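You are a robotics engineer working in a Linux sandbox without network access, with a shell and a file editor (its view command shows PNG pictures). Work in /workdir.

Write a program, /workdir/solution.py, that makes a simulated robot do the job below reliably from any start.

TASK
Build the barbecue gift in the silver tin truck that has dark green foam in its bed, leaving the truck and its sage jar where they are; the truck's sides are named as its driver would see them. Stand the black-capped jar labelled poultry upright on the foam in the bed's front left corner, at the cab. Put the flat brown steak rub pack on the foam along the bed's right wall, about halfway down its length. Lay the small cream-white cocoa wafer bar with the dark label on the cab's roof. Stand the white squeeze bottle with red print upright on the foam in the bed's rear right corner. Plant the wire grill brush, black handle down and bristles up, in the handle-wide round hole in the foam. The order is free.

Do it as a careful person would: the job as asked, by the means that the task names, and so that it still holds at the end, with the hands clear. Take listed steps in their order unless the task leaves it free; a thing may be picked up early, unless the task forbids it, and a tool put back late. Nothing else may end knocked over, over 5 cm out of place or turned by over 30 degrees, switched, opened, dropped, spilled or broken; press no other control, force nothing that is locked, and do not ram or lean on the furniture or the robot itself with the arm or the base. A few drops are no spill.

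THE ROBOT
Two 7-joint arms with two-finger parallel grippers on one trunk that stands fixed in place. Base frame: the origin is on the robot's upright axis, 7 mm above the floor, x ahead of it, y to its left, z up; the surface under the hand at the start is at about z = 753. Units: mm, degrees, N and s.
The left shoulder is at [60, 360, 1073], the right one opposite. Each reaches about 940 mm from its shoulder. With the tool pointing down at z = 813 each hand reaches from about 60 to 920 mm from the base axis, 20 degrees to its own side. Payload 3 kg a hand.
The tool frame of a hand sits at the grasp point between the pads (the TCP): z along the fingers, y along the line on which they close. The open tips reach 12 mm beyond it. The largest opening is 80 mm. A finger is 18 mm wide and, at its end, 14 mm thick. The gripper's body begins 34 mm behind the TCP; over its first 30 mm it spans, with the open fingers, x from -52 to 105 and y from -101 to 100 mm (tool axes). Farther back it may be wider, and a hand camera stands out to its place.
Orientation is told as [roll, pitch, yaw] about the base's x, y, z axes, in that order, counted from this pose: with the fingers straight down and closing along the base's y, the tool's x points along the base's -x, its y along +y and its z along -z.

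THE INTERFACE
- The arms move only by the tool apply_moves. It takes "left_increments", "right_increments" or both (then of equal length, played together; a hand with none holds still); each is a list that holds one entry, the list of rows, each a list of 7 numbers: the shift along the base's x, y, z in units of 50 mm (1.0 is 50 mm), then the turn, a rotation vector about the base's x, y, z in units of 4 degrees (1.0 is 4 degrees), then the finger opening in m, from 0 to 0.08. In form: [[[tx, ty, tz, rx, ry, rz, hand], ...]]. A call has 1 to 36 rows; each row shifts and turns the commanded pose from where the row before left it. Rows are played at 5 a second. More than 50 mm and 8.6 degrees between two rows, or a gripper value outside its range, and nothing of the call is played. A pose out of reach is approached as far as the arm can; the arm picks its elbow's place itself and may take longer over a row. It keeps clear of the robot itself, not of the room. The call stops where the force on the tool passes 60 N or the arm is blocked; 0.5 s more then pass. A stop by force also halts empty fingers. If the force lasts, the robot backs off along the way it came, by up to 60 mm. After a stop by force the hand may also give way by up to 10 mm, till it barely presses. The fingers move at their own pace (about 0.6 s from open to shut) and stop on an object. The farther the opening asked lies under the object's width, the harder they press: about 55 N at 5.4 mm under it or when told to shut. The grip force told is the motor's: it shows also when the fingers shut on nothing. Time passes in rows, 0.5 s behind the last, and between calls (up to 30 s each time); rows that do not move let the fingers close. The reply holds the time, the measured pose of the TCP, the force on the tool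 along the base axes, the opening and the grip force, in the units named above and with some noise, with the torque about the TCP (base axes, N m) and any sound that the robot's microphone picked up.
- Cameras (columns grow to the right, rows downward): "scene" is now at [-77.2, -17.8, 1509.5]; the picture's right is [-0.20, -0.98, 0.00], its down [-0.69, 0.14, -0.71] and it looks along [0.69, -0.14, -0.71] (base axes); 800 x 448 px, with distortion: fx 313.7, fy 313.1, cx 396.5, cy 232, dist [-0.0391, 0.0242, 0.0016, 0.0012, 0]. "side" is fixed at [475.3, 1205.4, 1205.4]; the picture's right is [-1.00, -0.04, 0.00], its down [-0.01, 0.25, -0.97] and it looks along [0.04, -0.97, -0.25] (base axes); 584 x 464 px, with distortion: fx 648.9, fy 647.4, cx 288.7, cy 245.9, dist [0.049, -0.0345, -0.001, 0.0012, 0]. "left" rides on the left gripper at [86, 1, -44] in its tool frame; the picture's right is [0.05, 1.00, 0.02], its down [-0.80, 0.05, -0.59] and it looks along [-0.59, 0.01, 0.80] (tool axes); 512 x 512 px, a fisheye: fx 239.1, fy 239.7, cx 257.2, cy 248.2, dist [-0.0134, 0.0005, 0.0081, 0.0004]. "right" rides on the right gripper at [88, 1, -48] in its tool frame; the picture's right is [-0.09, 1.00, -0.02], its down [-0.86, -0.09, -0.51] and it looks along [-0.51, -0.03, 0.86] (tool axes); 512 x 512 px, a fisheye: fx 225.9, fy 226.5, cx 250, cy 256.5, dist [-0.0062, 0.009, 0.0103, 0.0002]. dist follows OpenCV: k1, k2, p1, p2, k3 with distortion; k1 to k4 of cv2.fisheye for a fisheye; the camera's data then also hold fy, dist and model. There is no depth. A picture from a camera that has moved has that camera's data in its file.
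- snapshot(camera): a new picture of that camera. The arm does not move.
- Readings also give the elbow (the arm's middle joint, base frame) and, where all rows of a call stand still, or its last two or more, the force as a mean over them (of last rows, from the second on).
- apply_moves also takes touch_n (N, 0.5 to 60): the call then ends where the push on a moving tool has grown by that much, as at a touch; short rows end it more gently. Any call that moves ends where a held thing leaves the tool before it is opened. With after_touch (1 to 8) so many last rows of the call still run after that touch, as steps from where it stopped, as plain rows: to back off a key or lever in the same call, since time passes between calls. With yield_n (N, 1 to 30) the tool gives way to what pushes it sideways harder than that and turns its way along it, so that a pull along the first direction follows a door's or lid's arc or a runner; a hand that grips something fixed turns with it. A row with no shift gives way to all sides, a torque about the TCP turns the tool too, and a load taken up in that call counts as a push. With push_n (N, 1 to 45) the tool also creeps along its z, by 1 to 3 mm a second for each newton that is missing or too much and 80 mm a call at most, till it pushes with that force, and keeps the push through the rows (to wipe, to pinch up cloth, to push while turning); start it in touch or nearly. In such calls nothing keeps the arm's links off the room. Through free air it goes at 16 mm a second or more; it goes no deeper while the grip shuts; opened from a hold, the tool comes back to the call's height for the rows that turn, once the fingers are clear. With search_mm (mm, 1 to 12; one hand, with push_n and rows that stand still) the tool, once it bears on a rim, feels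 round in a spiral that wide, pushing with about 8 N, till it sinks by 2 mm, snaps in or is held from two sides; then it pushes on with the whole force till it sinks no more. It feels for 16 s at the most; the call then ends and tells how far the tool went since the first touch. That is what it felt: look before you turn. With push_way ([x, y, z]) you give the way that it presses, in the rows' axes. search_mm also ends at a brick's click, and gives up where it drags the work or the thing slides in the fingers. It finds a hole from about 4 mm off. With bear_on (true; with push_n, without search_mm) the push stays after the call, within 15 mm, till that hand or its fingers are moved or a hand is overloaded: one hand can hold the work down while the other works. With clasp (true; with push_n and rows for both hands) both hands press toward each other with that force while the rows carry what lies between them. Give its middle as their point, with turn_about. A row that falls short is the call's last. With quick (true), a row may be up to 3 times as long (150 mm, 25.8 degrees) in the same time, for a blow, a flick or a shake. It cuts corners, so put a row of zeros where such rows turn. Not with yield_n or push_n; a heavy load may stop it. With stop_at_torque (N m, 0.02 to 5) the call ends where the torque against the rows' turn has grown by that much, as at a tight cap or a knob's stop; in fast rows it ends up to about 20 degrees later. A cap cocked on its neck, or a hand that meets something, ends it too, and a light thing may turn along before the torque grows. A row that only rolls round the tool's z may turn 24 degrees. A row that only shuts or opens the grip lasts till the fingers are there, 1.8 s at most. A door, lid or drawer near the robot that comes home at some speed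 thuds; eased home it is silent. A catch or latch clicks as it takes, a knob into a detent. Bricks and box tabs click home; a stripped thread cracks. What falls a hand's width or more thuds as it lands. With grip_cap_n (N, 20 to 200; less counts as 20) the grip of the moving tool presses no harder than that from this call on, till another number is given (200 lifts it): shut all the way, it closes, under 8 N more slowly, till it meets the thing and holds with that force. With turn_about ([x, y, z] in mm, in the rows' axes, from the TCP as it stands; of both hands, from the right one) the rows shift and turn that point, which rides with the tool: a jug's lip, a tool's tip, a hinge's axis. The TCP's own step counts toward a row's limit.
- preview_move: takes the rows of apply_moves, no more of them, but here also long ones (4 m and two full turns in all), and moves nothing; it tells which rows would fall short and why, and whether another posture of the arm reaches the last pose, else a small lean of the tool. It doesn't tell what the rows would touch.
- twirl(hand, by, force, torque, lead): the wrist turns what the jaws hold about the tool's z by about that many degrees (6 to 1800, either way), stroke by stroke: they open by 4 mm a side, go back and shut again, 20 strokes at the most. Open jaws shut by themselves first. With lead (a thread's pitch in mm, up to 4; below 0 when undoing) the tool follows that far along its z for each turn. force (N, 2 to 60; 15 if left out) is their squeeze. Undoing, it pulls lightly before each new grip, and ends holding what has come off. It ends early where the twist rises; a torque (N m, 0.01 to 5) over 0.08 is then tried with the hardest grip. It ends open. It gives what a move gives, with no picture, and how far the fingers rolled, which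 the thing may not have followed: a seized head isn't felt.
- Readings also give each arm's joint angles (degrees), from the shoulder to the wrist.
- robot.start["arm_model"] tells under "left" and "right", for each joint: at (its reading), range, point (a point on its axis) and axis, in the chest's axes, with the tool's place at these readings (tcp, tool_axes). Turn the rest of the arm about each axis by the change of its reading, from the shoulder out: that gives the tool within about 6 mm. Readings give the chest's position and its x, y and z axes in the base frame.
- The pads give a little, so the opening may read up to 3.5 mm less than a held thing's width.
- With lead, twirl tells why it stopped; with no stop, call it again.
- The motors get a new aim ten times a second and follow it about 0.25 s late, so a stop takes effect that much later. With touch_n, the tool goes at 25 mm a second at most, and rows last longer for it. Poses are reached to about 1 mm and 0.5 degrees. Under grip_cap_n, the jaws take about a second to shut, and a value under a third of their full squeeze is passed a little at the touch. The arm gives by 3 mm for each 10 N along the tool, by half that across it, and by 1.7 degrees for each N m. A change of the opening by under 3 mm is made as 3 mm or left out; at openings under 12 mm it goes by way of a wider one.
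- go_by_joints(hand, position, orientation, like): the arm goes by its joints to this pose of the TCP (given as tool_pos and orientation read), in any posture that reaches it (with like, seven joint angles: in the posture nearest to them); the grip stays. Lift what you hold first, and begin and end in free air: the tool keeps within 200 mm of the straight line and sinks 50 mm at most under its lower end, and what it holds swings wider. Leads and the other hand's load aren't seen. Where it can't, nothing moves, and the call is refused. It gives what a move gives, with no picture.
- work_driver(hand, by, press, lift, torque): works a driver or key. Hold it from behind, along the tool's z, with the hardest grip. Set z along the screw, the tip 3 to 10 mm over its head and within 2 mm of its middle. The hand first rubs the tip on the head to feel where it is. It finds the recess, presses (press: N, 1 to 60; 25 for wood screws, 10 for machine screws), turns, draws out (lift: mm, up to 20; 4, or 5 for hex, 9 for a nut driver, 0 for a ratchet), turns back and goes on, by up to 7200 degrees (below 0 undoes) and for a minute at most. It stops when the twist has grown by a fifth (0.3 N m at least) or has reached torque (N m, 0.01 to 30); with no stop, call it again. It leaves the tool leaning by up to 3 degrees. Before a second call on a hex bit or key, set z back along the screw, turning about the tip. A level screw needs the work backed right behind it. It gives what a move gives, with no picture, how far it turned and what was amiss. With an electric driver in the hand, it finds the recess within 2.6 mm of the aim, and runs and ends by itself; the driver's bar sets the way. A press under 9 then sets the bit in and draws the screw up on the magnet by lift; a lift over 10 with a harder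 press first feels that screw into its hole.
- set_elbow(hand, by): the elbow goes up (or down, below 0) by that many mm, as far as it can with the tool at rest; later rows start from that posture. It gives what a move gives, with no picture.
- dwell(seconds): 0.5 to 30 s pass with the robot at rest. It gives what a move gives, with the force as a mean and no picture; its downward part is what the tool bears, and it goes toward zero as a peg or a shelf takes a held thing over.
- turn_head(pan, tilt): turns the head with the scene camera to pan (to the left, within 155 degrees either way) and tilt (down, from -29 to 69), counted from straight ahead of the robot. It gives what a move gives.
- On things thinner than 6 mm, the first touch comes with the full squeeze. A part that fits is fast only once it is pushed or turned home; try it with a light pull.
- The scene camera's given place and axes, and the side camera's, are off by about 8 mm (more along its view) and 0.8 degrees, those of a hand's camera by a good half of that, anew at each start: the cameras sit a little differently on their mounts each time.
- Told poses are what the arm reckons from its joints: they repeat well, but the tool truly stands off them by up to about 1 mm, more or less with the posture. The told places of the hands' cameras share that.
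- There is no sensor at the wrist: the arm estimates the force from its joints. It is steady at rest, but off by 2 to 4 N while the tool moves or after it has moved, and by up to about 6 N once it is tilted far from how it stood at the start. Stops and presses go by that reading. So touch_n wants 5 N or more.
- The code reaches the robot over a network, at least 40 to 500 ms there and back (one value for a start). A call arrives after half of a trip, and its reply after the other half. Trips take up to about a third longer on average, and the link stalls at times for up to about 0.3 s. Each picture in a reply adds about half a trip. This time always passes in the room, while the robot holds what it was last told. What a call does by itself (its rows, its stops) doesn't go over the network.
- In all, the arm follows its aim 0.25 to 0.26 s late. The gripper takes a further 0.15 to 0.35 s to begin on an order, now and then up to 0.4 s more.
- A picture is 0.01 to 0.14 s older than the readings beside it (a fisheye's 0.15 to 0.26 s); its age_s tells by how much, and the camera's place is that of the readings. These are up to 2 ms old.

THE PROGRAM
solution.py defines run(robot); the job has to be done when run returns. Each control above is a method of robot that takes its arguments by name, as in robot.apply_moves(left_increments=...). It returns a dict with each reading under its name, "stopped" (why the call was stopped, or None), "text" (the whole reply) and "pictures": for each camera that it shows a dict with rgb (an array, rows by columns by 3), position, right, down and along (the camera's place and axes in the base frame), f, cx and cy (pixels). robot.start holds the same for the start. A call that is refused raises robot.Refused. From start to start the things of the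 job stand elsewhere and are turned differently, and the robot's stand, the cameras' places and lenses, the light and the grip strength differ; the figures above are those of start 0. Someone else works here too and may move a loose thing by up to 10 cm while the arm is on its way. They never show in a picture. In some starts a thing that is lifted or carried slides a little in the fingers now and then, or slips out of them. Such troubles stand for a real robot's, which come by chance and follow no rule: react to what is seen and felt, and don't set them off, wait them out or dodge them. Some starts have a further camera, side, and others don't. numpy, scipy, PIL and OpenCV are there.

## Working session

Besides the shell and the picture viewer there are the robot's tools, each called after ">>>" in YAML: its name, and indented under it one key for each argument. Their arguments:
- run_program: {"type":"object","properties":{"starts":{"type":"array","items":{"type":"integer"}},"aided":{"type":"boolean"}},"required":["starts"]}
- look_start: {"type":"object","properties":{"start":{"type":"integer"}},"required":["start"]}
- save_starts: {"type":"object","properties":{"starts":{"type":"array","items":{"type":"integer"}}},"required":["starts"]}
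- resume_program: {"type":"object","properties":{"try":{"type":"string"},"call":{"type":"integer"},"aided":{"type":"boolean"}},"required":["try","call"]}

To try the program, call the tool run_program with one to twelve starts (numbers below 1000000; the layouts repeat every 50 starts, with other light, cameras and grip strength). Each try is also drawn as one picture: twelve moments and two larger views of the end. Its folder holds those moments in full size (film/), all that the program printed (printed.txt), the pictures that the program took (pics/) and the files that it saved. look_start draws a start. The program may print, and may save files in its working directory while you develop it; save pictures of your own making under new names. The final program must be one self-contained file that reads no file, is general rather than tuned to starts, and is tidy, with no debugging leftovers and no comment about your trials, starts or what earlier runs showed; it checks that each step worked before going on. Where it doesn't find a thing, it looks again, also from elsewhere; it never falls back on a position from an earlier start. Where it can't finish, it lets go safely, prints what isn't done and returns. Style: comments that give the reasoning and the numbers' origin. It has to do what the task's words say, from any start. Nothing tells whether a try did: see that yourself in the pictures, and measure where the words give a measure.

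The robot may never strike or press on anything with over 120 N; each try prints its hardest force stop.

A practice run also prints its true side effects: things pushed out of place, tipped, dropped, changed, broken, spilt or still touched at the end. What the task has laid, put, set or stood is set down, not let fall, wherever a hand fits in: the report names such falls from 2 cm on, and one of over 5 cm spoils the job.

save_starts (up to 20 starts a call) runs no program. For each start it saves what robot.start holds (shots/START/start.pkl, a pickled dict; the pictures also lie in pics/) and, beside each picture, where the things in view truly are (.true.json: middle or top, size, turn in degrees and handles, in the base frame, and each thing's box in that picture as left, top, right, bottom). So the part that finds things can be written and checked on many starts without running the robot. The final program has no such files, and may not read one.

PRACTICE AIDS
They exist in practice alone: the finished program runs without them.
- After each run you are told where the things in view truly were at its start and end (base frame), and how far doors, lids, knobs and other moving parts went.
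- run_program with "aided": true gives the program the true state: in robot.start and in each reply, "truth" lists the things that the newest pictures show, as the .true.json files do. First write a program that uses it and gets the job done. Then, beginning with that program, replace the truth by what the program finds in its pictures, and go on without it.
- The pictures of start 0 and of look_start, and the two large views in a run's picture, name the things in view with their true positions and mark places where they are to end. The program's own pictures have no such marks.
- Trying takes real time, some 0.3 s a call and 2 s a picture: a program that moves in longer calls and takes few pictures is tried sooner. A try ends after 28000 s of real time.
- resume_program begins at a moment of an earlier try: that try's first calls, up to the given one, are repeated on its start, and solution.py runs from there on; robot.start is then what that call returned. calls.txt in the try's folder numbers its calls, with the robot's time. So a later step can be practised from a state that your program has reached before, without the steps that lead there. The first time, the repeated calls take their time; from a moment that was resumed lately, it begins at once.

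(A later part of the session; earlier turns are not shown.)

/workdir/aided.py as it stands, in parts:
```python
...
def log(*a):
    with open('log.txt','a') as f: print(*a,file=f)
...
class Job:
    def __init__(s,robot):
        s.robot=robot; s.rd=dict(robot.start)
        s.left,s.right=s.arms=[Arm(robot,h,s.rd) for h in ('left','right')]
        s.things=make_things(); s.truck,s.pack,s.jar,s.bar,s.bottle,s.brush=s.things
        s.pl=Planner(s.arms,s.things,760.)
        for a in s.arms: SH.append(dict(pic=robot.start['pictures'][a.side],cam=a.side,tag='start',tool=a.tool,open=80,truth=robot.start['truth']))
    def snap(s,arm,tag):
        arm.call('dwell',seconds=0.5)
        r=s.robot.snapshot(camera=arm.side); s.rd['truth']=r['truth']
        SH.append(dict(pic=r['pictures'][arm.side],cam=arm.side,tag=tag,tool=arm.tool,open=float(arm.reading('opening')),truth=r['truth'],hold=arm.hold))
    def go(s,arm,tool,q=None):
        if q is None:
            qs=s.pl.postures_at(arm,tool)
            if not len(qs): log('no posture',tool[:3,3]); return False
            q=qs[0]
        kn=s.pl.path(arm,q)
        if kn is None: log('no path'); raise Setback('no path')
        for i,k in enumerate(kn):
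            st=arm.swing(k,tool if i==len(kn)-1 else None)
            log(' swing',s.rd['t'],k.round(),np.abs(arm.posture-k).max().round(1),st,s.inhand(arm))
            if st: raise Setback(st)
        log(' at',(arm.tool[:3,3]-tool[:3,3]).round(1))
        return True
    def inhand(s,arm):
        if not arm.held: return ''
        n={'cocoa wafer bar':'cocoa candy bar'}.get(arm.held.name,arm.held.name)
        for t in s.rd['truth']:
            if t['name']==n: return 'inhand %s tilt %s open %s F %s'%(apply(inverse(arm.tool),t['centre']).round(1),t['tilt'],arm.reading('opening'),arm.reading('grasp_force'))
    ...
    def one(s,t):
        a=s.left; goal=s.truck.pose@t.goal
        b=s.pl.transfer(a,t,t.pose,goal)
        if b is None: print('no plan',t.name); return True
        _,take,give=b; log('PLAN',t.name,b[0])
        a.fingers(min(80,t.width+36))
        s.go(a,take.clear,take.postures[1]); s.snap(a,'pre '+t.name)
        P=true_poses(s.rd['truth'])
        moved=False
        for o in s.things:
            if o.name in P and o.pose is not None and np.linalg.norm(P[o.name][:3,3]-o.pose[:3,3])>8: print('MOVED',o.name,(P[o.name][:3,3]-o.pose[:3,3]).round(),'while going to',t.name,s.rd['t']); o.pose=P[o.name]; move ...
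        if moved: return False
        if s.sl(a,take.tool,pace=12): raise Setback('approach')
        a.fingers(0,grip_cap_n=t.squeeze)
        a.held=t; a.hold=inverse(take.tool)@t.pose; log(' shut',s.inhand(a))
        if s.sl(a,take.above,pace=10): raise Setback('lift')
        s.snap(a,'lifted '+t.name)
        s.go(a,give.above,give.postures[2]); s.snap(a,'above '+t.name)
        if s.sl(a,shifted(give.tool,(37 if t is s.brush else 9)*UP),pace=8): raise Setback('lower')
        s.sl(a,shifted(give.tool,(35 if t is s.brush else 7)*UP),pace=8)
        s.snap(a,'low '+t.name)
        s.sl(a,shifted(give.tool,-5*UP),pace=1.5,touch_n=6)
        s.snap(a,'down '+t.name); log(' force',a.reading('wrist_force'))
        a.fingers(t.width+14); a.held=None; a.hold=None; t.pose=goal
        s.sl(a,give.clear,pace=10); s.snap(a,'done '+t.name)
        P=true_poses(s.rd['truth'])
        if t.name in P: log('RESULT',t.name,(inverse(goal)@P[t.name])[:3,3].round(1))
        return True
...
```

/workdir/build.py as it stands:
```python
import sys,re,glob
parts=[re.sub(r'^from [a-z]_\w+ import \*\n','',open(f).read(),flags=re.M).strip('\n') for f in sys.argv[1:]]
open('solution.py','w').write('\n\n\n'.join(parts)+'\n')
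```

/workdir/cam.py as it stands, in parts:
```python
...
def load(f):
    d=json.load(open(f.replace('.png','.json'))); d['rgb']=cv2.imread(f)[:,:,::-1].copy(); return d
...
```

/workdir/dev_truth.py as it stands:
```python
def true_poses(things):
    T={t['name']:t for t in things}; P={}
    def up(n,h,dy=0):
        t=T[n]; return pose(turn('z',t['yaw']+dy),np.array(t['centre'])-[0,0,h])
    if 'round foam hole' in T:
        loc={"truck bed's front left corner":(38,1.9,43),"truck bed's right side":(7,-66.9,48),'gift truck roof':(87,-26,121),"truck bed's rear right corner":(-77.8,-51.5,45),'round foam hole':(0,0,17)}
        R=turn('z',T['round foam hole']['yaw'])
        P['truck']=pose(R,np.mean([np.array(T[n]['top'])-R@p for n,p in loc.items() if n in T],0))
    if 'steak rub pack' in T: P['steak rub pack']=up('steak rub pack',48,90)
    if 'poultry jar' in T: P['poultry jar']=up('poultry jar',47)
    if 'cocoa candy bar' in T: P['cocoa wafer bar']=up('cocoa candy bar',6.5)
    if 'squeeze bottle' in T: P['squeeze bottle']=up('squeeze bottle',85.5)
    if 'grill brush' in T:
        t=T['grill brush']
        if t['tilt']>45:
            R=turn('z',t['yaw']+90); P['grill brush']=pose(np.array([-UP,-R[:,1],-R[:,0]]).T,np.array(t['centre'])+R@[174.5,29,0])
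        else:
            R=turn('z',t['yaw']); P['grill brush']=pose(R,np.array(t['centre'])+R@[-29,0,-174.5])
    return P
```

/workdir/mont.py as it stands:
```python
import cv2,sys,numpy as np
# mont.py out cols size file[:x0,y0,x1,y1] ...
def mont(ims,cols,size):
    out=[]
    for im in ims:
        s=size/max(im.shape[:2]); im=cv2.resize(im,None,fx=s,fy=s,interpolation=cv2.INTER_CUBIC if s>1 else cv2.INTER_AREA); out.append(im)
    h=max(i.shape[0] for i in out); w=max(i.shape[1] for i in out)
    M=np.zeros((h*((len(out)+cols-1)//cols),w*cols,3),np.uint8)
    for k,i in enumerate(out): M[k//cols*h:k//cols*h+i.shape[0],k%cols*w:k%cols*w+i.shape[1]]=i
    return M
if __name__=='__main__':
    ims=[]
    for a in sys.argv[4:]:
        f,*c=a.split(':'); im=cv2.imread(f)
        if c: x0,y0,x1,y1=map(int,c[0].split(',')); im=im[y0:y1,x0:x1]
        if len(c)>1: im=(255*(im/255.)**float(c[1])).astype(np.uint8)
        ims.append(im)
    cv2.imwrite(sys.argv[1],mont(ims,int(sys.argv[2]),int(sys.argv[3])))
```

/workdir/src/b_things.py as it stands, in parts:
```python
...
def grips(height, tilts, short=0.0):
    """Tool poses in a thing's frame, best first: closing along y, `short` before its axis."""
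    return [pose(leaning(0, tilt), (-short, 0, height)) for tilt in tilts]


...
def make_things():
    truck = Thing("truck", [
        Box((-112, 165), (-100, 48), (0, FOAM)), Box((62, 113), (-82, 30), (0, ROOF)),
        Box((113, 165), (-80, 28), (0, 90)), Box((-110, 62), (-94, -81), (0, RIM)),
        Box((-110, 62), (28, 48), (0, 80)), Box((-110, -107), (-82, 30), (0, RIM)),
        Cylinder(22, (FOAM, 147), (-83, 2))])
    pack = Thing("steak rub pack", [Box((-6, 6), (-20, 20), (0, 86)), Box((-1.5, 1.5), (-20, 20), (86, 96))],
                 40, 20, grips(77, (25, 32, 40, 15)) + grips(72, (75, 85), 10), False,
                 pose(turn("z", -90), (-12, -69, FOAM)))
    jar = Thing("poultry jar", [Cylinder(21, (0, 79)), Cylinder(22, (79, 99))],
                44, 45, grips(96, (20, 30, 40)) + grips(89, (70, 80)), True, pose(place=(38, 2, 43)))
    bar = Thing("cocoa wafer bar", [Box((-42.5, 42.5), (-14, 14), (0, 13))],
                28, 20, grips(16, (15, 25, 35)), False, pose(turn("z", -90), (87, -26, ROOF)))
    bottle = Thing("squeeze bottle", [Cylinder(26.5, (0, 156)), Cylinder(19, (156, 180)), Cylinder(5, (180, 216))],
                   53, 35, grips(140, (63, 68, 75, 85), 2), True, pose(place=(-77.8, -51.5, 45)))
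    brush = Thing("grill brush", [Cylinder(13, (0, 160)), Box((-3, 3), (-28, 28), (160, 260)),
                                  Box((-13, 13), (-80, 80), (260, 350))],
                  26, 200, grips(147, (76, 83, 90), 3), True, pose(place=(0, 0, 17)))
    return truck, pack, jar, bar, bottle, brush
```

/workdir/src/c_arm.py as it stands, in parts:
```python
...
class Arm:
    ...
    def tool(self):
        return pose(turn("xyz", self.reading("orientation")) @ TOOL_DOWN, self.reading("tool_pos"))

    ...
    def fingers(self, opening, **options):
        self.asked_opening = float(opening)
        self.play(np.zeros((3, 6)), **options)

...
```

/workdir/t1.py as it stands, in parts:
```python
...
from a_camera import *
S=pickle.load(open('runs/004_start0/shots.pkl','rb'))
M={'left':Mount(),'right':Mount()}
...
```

```bash
cd /workdir; R=$(ls -d runs/* | tail -1); cat $R/log.txt | sed 's/  */ /g; s/\. / /g' | tail -n +22 | cut -c1-190
```

```text
 swing 42.5 [ 34 -30 -37 145 -76 24 -127.] 1.3 None 
 swing 44.4 [ 32 -5 -22 127 -97 11 -93.] 4.7 None 
 swing 46.4 [ 30 21 -8 108 -119 -2 -60.] 1.7 None 
 at [-0.5 0.2 -0.7]
 swing 50.6 [ 23 28 1 103 -70 5 -111.] 0.2 None 
 swing 52.8 [ 19 34 8 99 -21 13 -161.] 0.4 None 
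 at [-0.8 1.2 0.1]
 swing 57.7 [ 33 46 3 69 -36 60 -91.] 0.8 None 
 at [-0.8 1 0.2]
 swing 61.5 [ 27 30 -0 97 -24 50 -83.] 1.4 None 
 swing 63.4 [ 20 13 -2 125 -12 41 -75.] 2.9 None 
 swing 66.0 [ 13 -8 -5 151 -1 36 -67.] 1.4 None 
 swing 67.2 [ 13 -2 -5 152 -0 29 -67.] 1.4 None 
 at [-0 -0.3 -0.4]
PLAN steak rub pack 1.2170409924481222
 swing 72.1 [ 12 -13 -4 150 -1 43 -67.] 0.3 None 
 swing 74.5 [ 30 6 -4 126 8 49 -19.] 1.7 None 
 swing 76.7 [ 48 23 -4 103 19 57 29.] 2.4 None 
 swing 78.8 [65 38 -4 79 30 66 77.] 1.8 None 
 swing 80.2 [65 44 -3 81 32 59 73.] 2.3 None 
 at [0.6 0.3 0.2]
 slide 84.2 [ 0.1 -0.3 0.4] [64 49 1 80 31 54 74.] [-1.3 1.5 -0.4] None 
 shut inhand [-12.4 -0.1 26.2] tilt 0 open 40.1 F 16.9
 slide 90.3 [-0.2 0.1 0 ] [64 45 1 81 30 57 75.] [ 0.6 -1.1 -1.4] None inhand [-11.6 0.2 26.6] tilt 0 open 40.1 F 16.8 
 swing 93.8 [64 34 -1 71 26 76 85.] 1.2 None inhand [-12.2 -0.3 26.1] tilt 0 open 40.1 F 16.8
 swing 96.4 [56 36 -2 68 19 71 21.] 0.4 None inhand [-11.9 0.4 26.8] tilt 29 open 40.1 F 16.7
 swing 99.0 [ 48 39 -2 65 12 65 -44.] 2.5 None inhand [-12.5 0.3 26.2] tilt 40 open 40.1 F 16.8
 swing 101.5 [ 40 41 -2 63 5 58 -108.] 2.8 None inhand [-12.6 -0.1 25.9] tilt 29 open 40.1 F 17.0
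 swing 104.1 [ 31 43 -2 63 -2 50 -173.] 2.0 None inhand [-11.9 0.1 26 ] tilt 0 open 40.1 F 17.1
 swing 105.5 [ 31 50 -2 71 -2 35 -172.] 3.8 None inhand [-12.3 0.1 26.9] tilt 0 open 40.1 F 16.1
 at [ 0.1 -0.4 0.6]
 slide 109.5 [0.4 0.1 0.8] [ 29 53 1 71 -6 31 -169.] [-0.8 2.6 0.2] None inhand [-12.4 -0.2 26 ] tilt 0 open 40.1 F 16.4 
 slide 110.6 [-0.8 0.2 -0.2] [ 29 53 1 71 -6 32 -169.] [-0.4 1.2 2.6] None inhand [-11.9 -0.3 26.2] tilt 1 open 40.1 F 16.6 
 slide 115.3 [0.4 0 4.9] [ 28 54 1 70 -6 31 -169.] [-1.5 0.8 0.8] stopped in row 8 (left hand): the force on the tool changed by as much as was asked; the commanded pose now lies on the row'
 force [-1.6 0.8 0.7]
 slide 121.3 [-0.2 0.7 -0.8] [ 28 44 2 81 -7 31 -169.] [-0.5 0.9 -0.6] None 
RESULT steak rub pack [ 0.6 -0.3 0 ]
PLAN poultry jar 0.6633095420011581
 swing 128.6 [ 26 30 -4 101 3 37 -97.] 2.0 None 
 swing 131.3 [ 24 16 -10 121 14 43 -26.] 0.3 None 
 swing 134.0 [ 22 1 -17 141 24 49 46.] 1.3 None 
 at [ 0 -0.2 0.5]
 slide 138.0 [ 0 0 -1.] [ 24 8 -15 143 32 42 41.] [0.8 2.7 0.7] None 
 shut inhand [-16.6 -0.1 45.5] tilt 0 open 43.0 F 44.2
 slide 142.6 [0.2 1 0.2] [ 24 2 -16 143 26 47 47.] [-0.1 1.3 -1.2] None inhand [-16.4 0.2 45.3] tilt 0 open 43.0 F 44.1 
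 swing 146.1 [ 24 -13 -17 137 16 64 58.] 2.2 None inhand [-17 -0.2 45.7] tilt 0 open 43.0 F 43.9
 swing 148.6 [ 26 9 -15 112 22 66 63.] 2.6 None inhand [-16.5 -0.2 45.3] tilt 1 open 43.0 F 43.9
 swing 150.3 [ 26 27 -12 87 25 72 71.] 0.4 None inhand [-17.1 -0.1 45.6] tilt 2 open 43.0 F 43.8
 swing 152.2 [27 44 -9 59 27 79 81.] 0.4 None inhand [-17 0.2 45.7] tilt 0 open 43.0 F 44.0
 swing 153.4 [27 47 -9 66 28 71 78.] 0.5 None inhand [-16.9 -0.3 45.1] tilt 0 open 43.0 F 44.0
 at [-0.2 0.4 1.2]
 slide 158.3 [ 1 -0.7 -0.2] [27 50 -8 67 29 66 76.] [-0.5 1.2 -1.3] None inhand [-16.3 -0.5 46 ] tilt 0 open 43.0 F 43.5 
 slide 159.4 [-0 0.3 0.4] [27 50 -8 68 28 66 76.] [-0.6 0.9 -0.7] None inhand [-16.1 -0.5 45.6] tilt 0 open 43.0 F 44.3 
 slide 164.0 [ 0.5 -0.5 4.1] [26 50 -8 68 29 66 76.] [-1.5 -0.3 1.4] stopped in row 8 (left hand): the force on the tool changed by as much as was asked; the commanded pose now lies on the r
 force [-1.5 -0.5 1.3]
 slide 170.1 [0.5 0.2 0 ] [25 47 -8 65 28 72 76.] [ 0.1 0.2 -1.1] None 
RESULT poultry jar [-1.1 -0.8 0 ]
PLAN squeeze bottle 0.22293679109349862
 swing 175.7 [25 46 -8 63 27 74 78.] 0.2 None 
 swing 177.2 [29 40 -1 78 49 69 69.] 0.3 None 
 swing 179.5 [33 35 6 92 71 63 60.] 1.3 None 
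 swing 180.7 [33 39 6 91 72 62 57.] 1.6 None 
 at [0.3 1.1 0.6]
 slide 184.6 [-1.1 -0.1 0 ] [34 45 10 88 73 57 56.] [ 0.3 0.7 -0.8] None 
 shut inhand [-47 -0.6 25.7] tilt 0 open 48.7 F 31.7
 slide 190.1 [-0.1 -1.4 0 ] [34 40 10 89 71 58 59.] [ 0 2.8 -1.1] None inhand [-47 -0.8 25.5] tilt 0 open 48.7 F 32.1 
 swing 193.9 [35 25 8 79 63 69 85.] 1.7 None inhand [-47.1 -1.1 25.6] tilt 0 open 48.7 F 31.4
 swing 195.3 [30 30 4 72 63 63 90.] 1.8 None inhand [-47.6 -0 25.4] tilt 1 open 48.7 F 31.8
 swing 196.6 [26 35 0 65 64 56 96.] 2.1 None inhand [-47.3 0.1 25.8] tilt 1 open 48.7 F 32.0
 swing 198.2 [24 44 5 76 76 47 73.] 1.0 None inhand [-47.7 -0.3 25.3] tilt 0 open 48.7 F 32.0
 at [ 0.2 -0.8 0 ]
 slide 202.2 [-0.4 0.7 0 ] [23 48 6 76 77 45 69.] [-1.7 -0.7 -0.7] None inhand [-47.7 -0.8 25.3] tilt 0 open 48.7 F 32.5 
 slide 203.2 [-0.5 -0.2 0.2] [22 48 7 75 78 46 68.] [-1.1 0.2 0.2] None inhand [-47.7 0.1 25.9] tilt 0 open 48.7 F 31.6 
 slide 208.1 [-0.3 -0.3 5 ] [22 49 7 75 78 46 68.] [-2.7 0.6 0.3] stopped in row 9 (left hand): the force on the tool changed by as much as was asked; the commanded pose now lies on the row'
 force [-2.5 0.8 0.6]
 slide 214.1 [ 0.1 -0.3 -0 ] [18 41 7 84 78 49 66.] [-2.3 -0.2 -0.5] None 
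RESULT squeeze bottle [-0.8 -2.8 -0.5]
PLAN grill brush 1.583127742523917
 swing 219.7 [19 32 5 83 72 52 78.] 0.7 None 
 swing 221.6 [33 18 -1 95 32 58 85.] 0.6 None 
 swing 223.4 [ 45 5 -1 110 3 59 77.] 3.6 None 
 swing 225.0 [ 53 -11 5 130 -13 54 60.] 1.8 None 
 swing 226.9 [ 58 17 -3 139 -33 18 80.] 0.4 None 
 at [ 0 -0.4 -0.5]
 slide 230.7 [-0.3 0.1 -0.5] [ 59 27 -7 134 -37 12 84.] [1 2.2 0.4] None 
 shut inhand [ 27 -27.4 -4 ] tilt 91 open 25.0 F 54.5
 slide 234.8 [ 0.8 -0.2 0.7] [ 57 20 -4 136 -33 17 80.] [-1.8 1 -2.1] None inhand [ 26.7 -26.6 -3.1] tilt 91 open 25.0 F 54.1 
 swing 238.6 [ 51 -4 5 134 -16 42 63.] 2.2 None inhand [ 28.1 -26.8 -0.8] tilt 95 open 24.7 F 53.1
 swing 240.1 [ 51 5 -5 124 3 43 73.] 3.4 None inhand [ 27.6 -26.1 -1.8] tilt 82 open 24.7 F 53.4
 swing 241.9 [ 45 11 -8 118 35 38 73.] 5.2 None inhand [ 27.7 -25.9 1.3] tilt 63 open 24.7 F 53.0
 swing 243.9 [ 34 19 -2 111 78 32 60.] 1.3 None inhand [ 27.4 -26.9 1.5] tilt 36 open 24.7 F 53.0
 swing 246.2 [ 25 29 1 101 129 35 37.] 1.0 None inhand [ 27.6 -26.5 0.9] tilt 8 open 24.7 F 53.2
 at [ 0.4 0 -0.5]
 slide 250.2 [0.1 0.1 0 ] [ 24 33 2 101 133 37 32.] [-2.5 1.5 0.5] None inhand [ 27.9 -26.9 0.9] tilt 8 open 24.7 F 53.4 
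 slide 251.3 [ 0.2 -0.4 -0.1] [ 24 33 2 100 133 38 33.] [-1.9 1.1 1.9] None inhand [ 28.4 -26.2 1.2] tilt 8 open 24.7 F 52.9 
 slide 255.6 [ 0.2 -0.5 35.9] [ 24 34 2 100 133 38 32.] [-1.9 -0.1 2 ] stopped in row 7 (left hand): the force on the tool changed by as much as was asked; the commanded pose now lies on the
 force [-1.7 -0.2 1.7]
 slide 261.6 [-0.1 -0.1 0.2] [ 21 28 1 113 134 44 27.] [-2.9 0.6 0.6] None 
RESULT grill brush [ -31.1 -428.1 30 ]
```

```bash
cd /workdir; cat > show.py <<'E'
import sys,pickle,cv2,numpy as np,glob
from mont import mont
# show.py run cols size pattern...
R=glob.glob(f'runs/{int(sys.argv[1]):03d}_*')[0]; S=pickle.load(open(R+'/shots.pkl','rb'))
ims=[]
for i,s in enumerate(S):
    if any(p==str(i) or (not p.isdigit() and p in s['tag']) for p in sys.argv[4:]):
        im=(255*(s['pic']['rgb'][:,:,::-1]/255.)**0.7).astype(np.uint8).copy(); cv2.putText(im,f"{i} {s['tag']}",(5,505),0,0.7,(0,255,0),2); ims.append(im)
cv2.imwrite('v/a.png',mont(ims,int(sys.argv[2]),int(sys.argv[3])))
E
python3 show.py 5 4 390 pre lifted low
```

```text
(no output)
```

View /workdir/v/a.png

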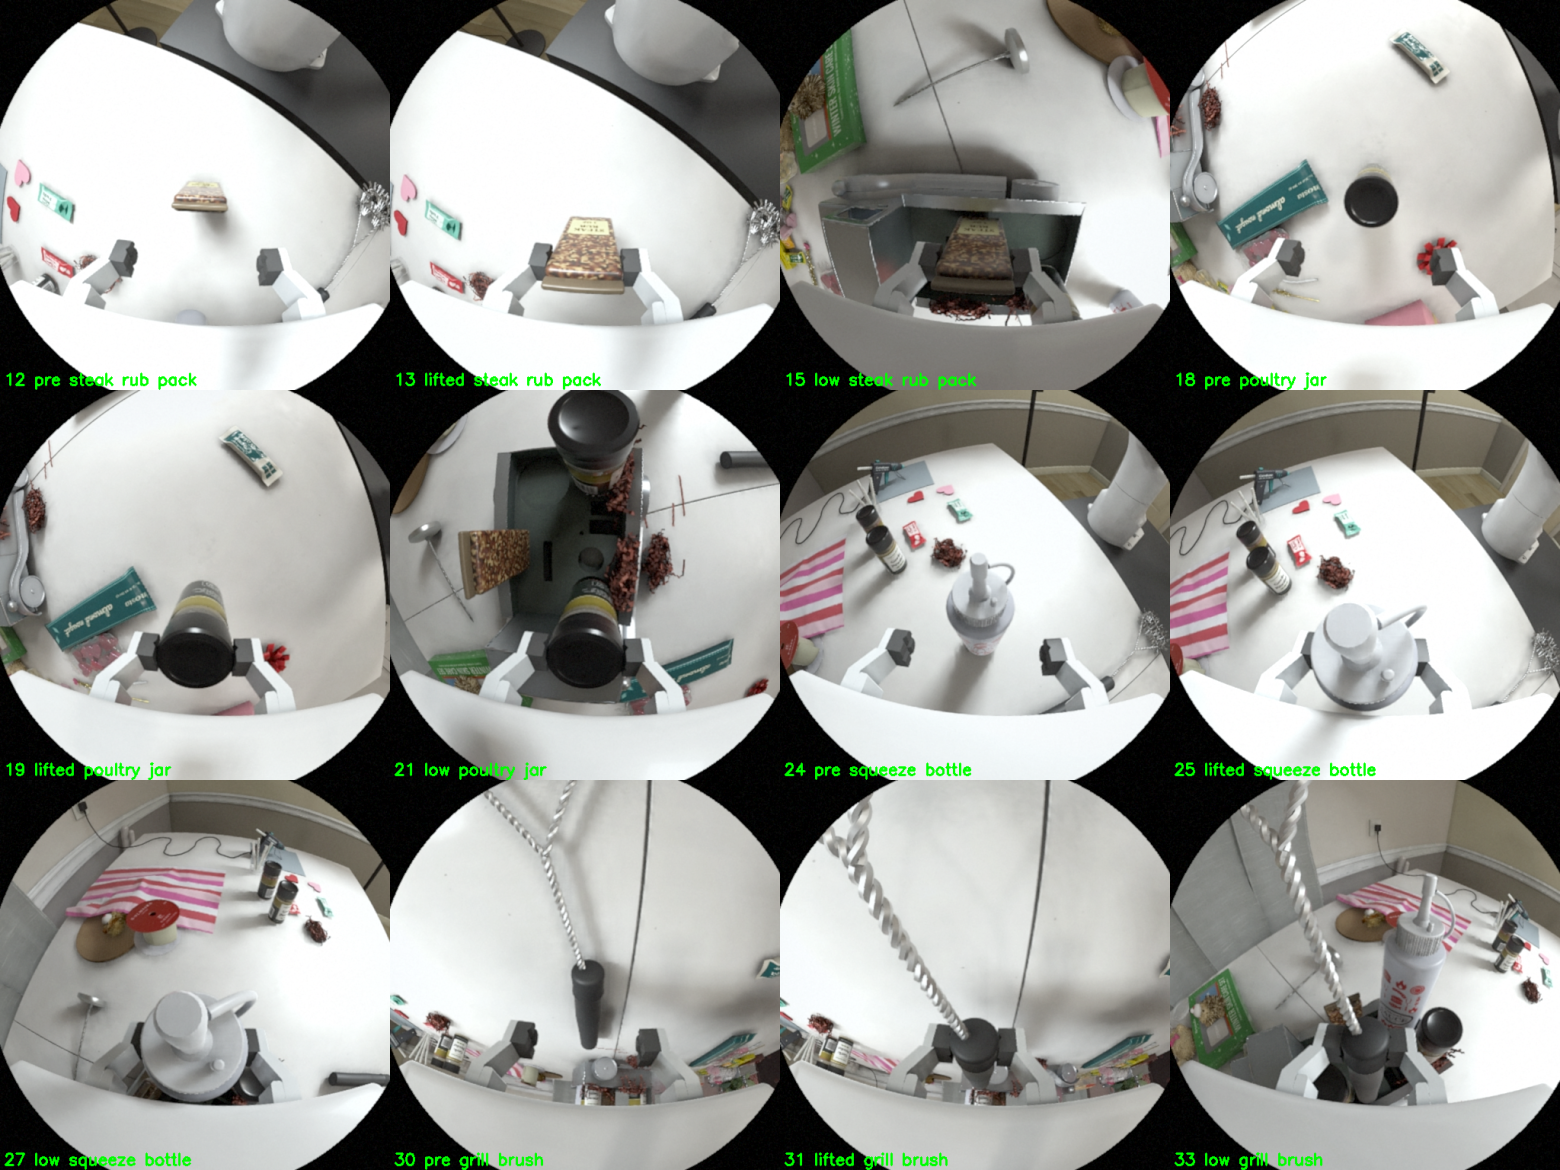

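```bash
cd /workdir; python3 - <<'E'
import pickle
S=pickle.load(open('runs/005_start1/shots.pkl','rb'))
for s in S[26:]:
    T={t['name']:t for t in s['truth']}
    print(s['tag'],[ (T[n].get('centre',T[n].get('top')),T[n].get('tilt')) for n in ('squeeze bottle','nozzle tip cap','round foam hole','steak rub pack') if n in T])
E
python3 - <<'E'
s=open('/workdir/src/b_things.py').read()
s=s.replace("grips(96, (20, 30, 40)) + grips(89, (70, 80))","grips(88, (20, 30)) + grips(96, (20, 30, 40)) + grips(89, (70, 80))")
s=s.replace("grips(147, (76, 83, 90), 3)","grips(149, (73, 78), 3.5)")
s=s.replace("return truck, pack, jar, bar, bottle, brush","return truck, bar, pack, jar, bottle, brush")
open('/workdir/src/b_things.py','w').write(s)
s=open('/workdir/aided.py').read()
s=s.replace("s.truck,s.pack,s.jar,s.bar,s.bottle,s.brush=","s.truck,s.bar,s.pack,s.jar,s.bottle,s.brush=")
s=s.replace("        a.fingers(t.width+14); a.held","        if t is s.brush and a.tool[2,3]>give.tool[2,3]+8: print('brush not in'); return True\n        a.fingers(t.width+14); log(' open',s.inhand(a)); a.held")
s=s.replace("        s.snap(a,'down '+t.name); log","        log")
s=s.replace("s.rd['truth']=r['truth']","s.rd['truth']=r['truth']; s.watch(tag)")
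s=s.replace("    def go(s,","""    seen={}
    def watch(s,tag):
        for t in s.rd['truth']:
            n=t['name']; p=np.array(t.get('centre',t.get('top')))
            if 'cap' in n or 'shred' in n or 'bed' in n: continue
            if n in s.seen and np.linalg.norm(p-s.seen[n])>8 and not (s.left.held and s.left.held.name[:5]==n[:5]) and not tag.startswith('done '+n[:5]): print('CHANGE',n,p-s.seen[n],t.get('tilt'),tag,s.rd['t'])
            s.seen[n]=p
    def go(s,""")
open('/workdir/aided.py','w').write(s)
E
python3 build.py src/[a-d]_*.py dev_truth.py aided.py; python3 t5.py 0 3 12 | cut -c1-150
```

```text
above squeeze bottle [([747.0, -99.0, 951.0], 0), ([746.0, -98.0, 1075.0], 0), ([729.0, -9.0, 782.0], None), ([789.0, -45.0, 861.0], 0)]
low squeeze bottle [([747.0, -98.0, 903.0], 0), ([746.0, -98.0, 1027.0], 0), ([729.0, -9.0, 782.0], None), ([789.0, -45.0, 861.0], 0)]
down squeeze bottle [([747.0, -99.0, 896.0], 0), ([746.0, -98.0, 1020.0], 0), ([729.0, -9.0, 782.0], None), ([789.0, -45.0, 861.0], 0)]
done squeeze bottle [([749.0, -101.0, 895.0], 2), ([751.0, -105.0, 1019.0], 2), ([729.0, -9.0, 782.0], None), ([789.0, -45.0, 861.0], 0)]
pre grill brush [([749.0, -101.0, 895.0], 2), ([729.0, -9.0, 782.0], None), ([789.0, -45.0, 861.0], 0)]
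lifted grill brush [([749.0, -101.0, 895.0], 2), ([729.0, -9.0, 782.0], None), ([789.0, -45.0, 861.0], 0)]
above grill brush [([749.0, -101.0, 895.0], 2), ([751.0, -105.0, 1019.0], 2), ([729.0, -9.0, 782.0], None), ([789.0, -45.0, 861.0], 0)]
low grill brush [([750.0, -96.0, 895.0], 2), ([753.0, -100.0, 1019.0], 2), ([731.0, -4.0, 782.0], None), ([791.0, -40.0, 861.0], 0)]
down grill brush [([750.0, -96.0, 895.0], 2), ([752.0, -100.0, 1019.0], 2), ([731.0, -4.0, 782.0], None), ([790.0, -41.0, 861.0], 0)]
done grill brush [([750.0, -96.0, 895.0], 2), ([731.0, -4.0, 782.0], None), ([824.0, -124.0, 785.0], 90)]
0 cocoa wa 6.7 tilt 35 az   36    0 [  -5.   22.   33.  152. -102.   43.  -21.] [  -5.   67.   33.   60.  -34.   27. -182.] gap [1.] 0.3s
0 steak ru 5.5 tilt 40 az   24    0 [ 46.  44.   0.  95. -60.  44. -64.] [  15.   71.   14.   51.  -13.   20. -184.] gap [4.] 0.5s
0 poultry  2.7 tilt 30 az   64   60 [ 25.  36.  -0. 101. -41.  49. -62.] [  24.   59.   -2.   60.  -31.   47. -108.] gap [9.] 2.5s
0 squeeze  0.3 tilt 63 az  -99  -45 [25. 57.  8. 70. 72. 55. 64.] [20. 61.  3. 56. 75. 45. 77.] gap [21.] 0.6s
0 grill br 1.5 tilt 73 az    6  -30 [ 51.  29. -17. 136. -48.   5.  91.] [ 14.  50.   4.  79. 107.  41.  50.] gap [13.] 0.6s
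3 cocoa wa 5.8 tilt 15 az  -26    0 [ -80.   25.   35.  155. -137.   -0. -117.] [  -7.   50.   26.   78.  -24.   42. -180.] gap [2.] 0.4s
3 steak ru 1.1 tilt 25 az   86    0 [ 48.  37.  13. 100. -24.  67. -20.] [   8.   52.   14.   77.  -17.   27. -174.] gap [16.] 0.1s
3 poultry  0.6 tilt 20 az -134  -90 [ 13.  18.  -1. 130.  24.  45.  39.] [17. 52. -9. 67. 29. 69. 66.] gap [19.] 0.6s
3 squeeze  0.3 tilt 63 az -116  -60 [27. 40.  7. 96. 71. 64. 50.] [11. 48.  7. 78. 73. 54. 64.] gap [25.] 0.6s
3 grill br 1.6 tilt 73 az   15  -30 [ 85.  30. -34. 145.   5.   3.  66.] [ 27.  37. -17. 103. 124.  51.  42.] gap [13.] 0.6s
12 cocoa wa 6.5 tilt 15 az  -48    0 [ -77.   25.   31.  157. -140.   -4. -136.] [ -10.   49.   26.   81.  -23.   41. -180.] gap [2.] 0.3s
12 steak ru 0.6 tilt 25 az  -52    0 [  42.   32.    5.  123.  -13.    0. -173.] [   6.   50.   14.   81.  -17.   26. -174.] gap [16.] 0.1s
12 poultry  0.6 tilt 20 az -105  -90 [  7.  15. -13. 135.  34.  42.  41.] [15. 50. -9. 70. 29. 68. 65.] gap [19.] 0.6s
12 squeeze  0.2 tilt 63 az -107  -60 [18. 39.  7. 98. 71. 64. 49.] [ 8. 46.  7. 81. 74. 55. 63.] gap [25.] 0.6s
12 grill br 1.5 tilt 73 az   -2  -30 [ 73.  28. -27. 149.   5.  -5.  44.] [ 25.  36. -17. 105. 124.  52.  41.] gap [13.] 0.6s
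[ 313.20925098 -662.11592253 1195.43193001]
```

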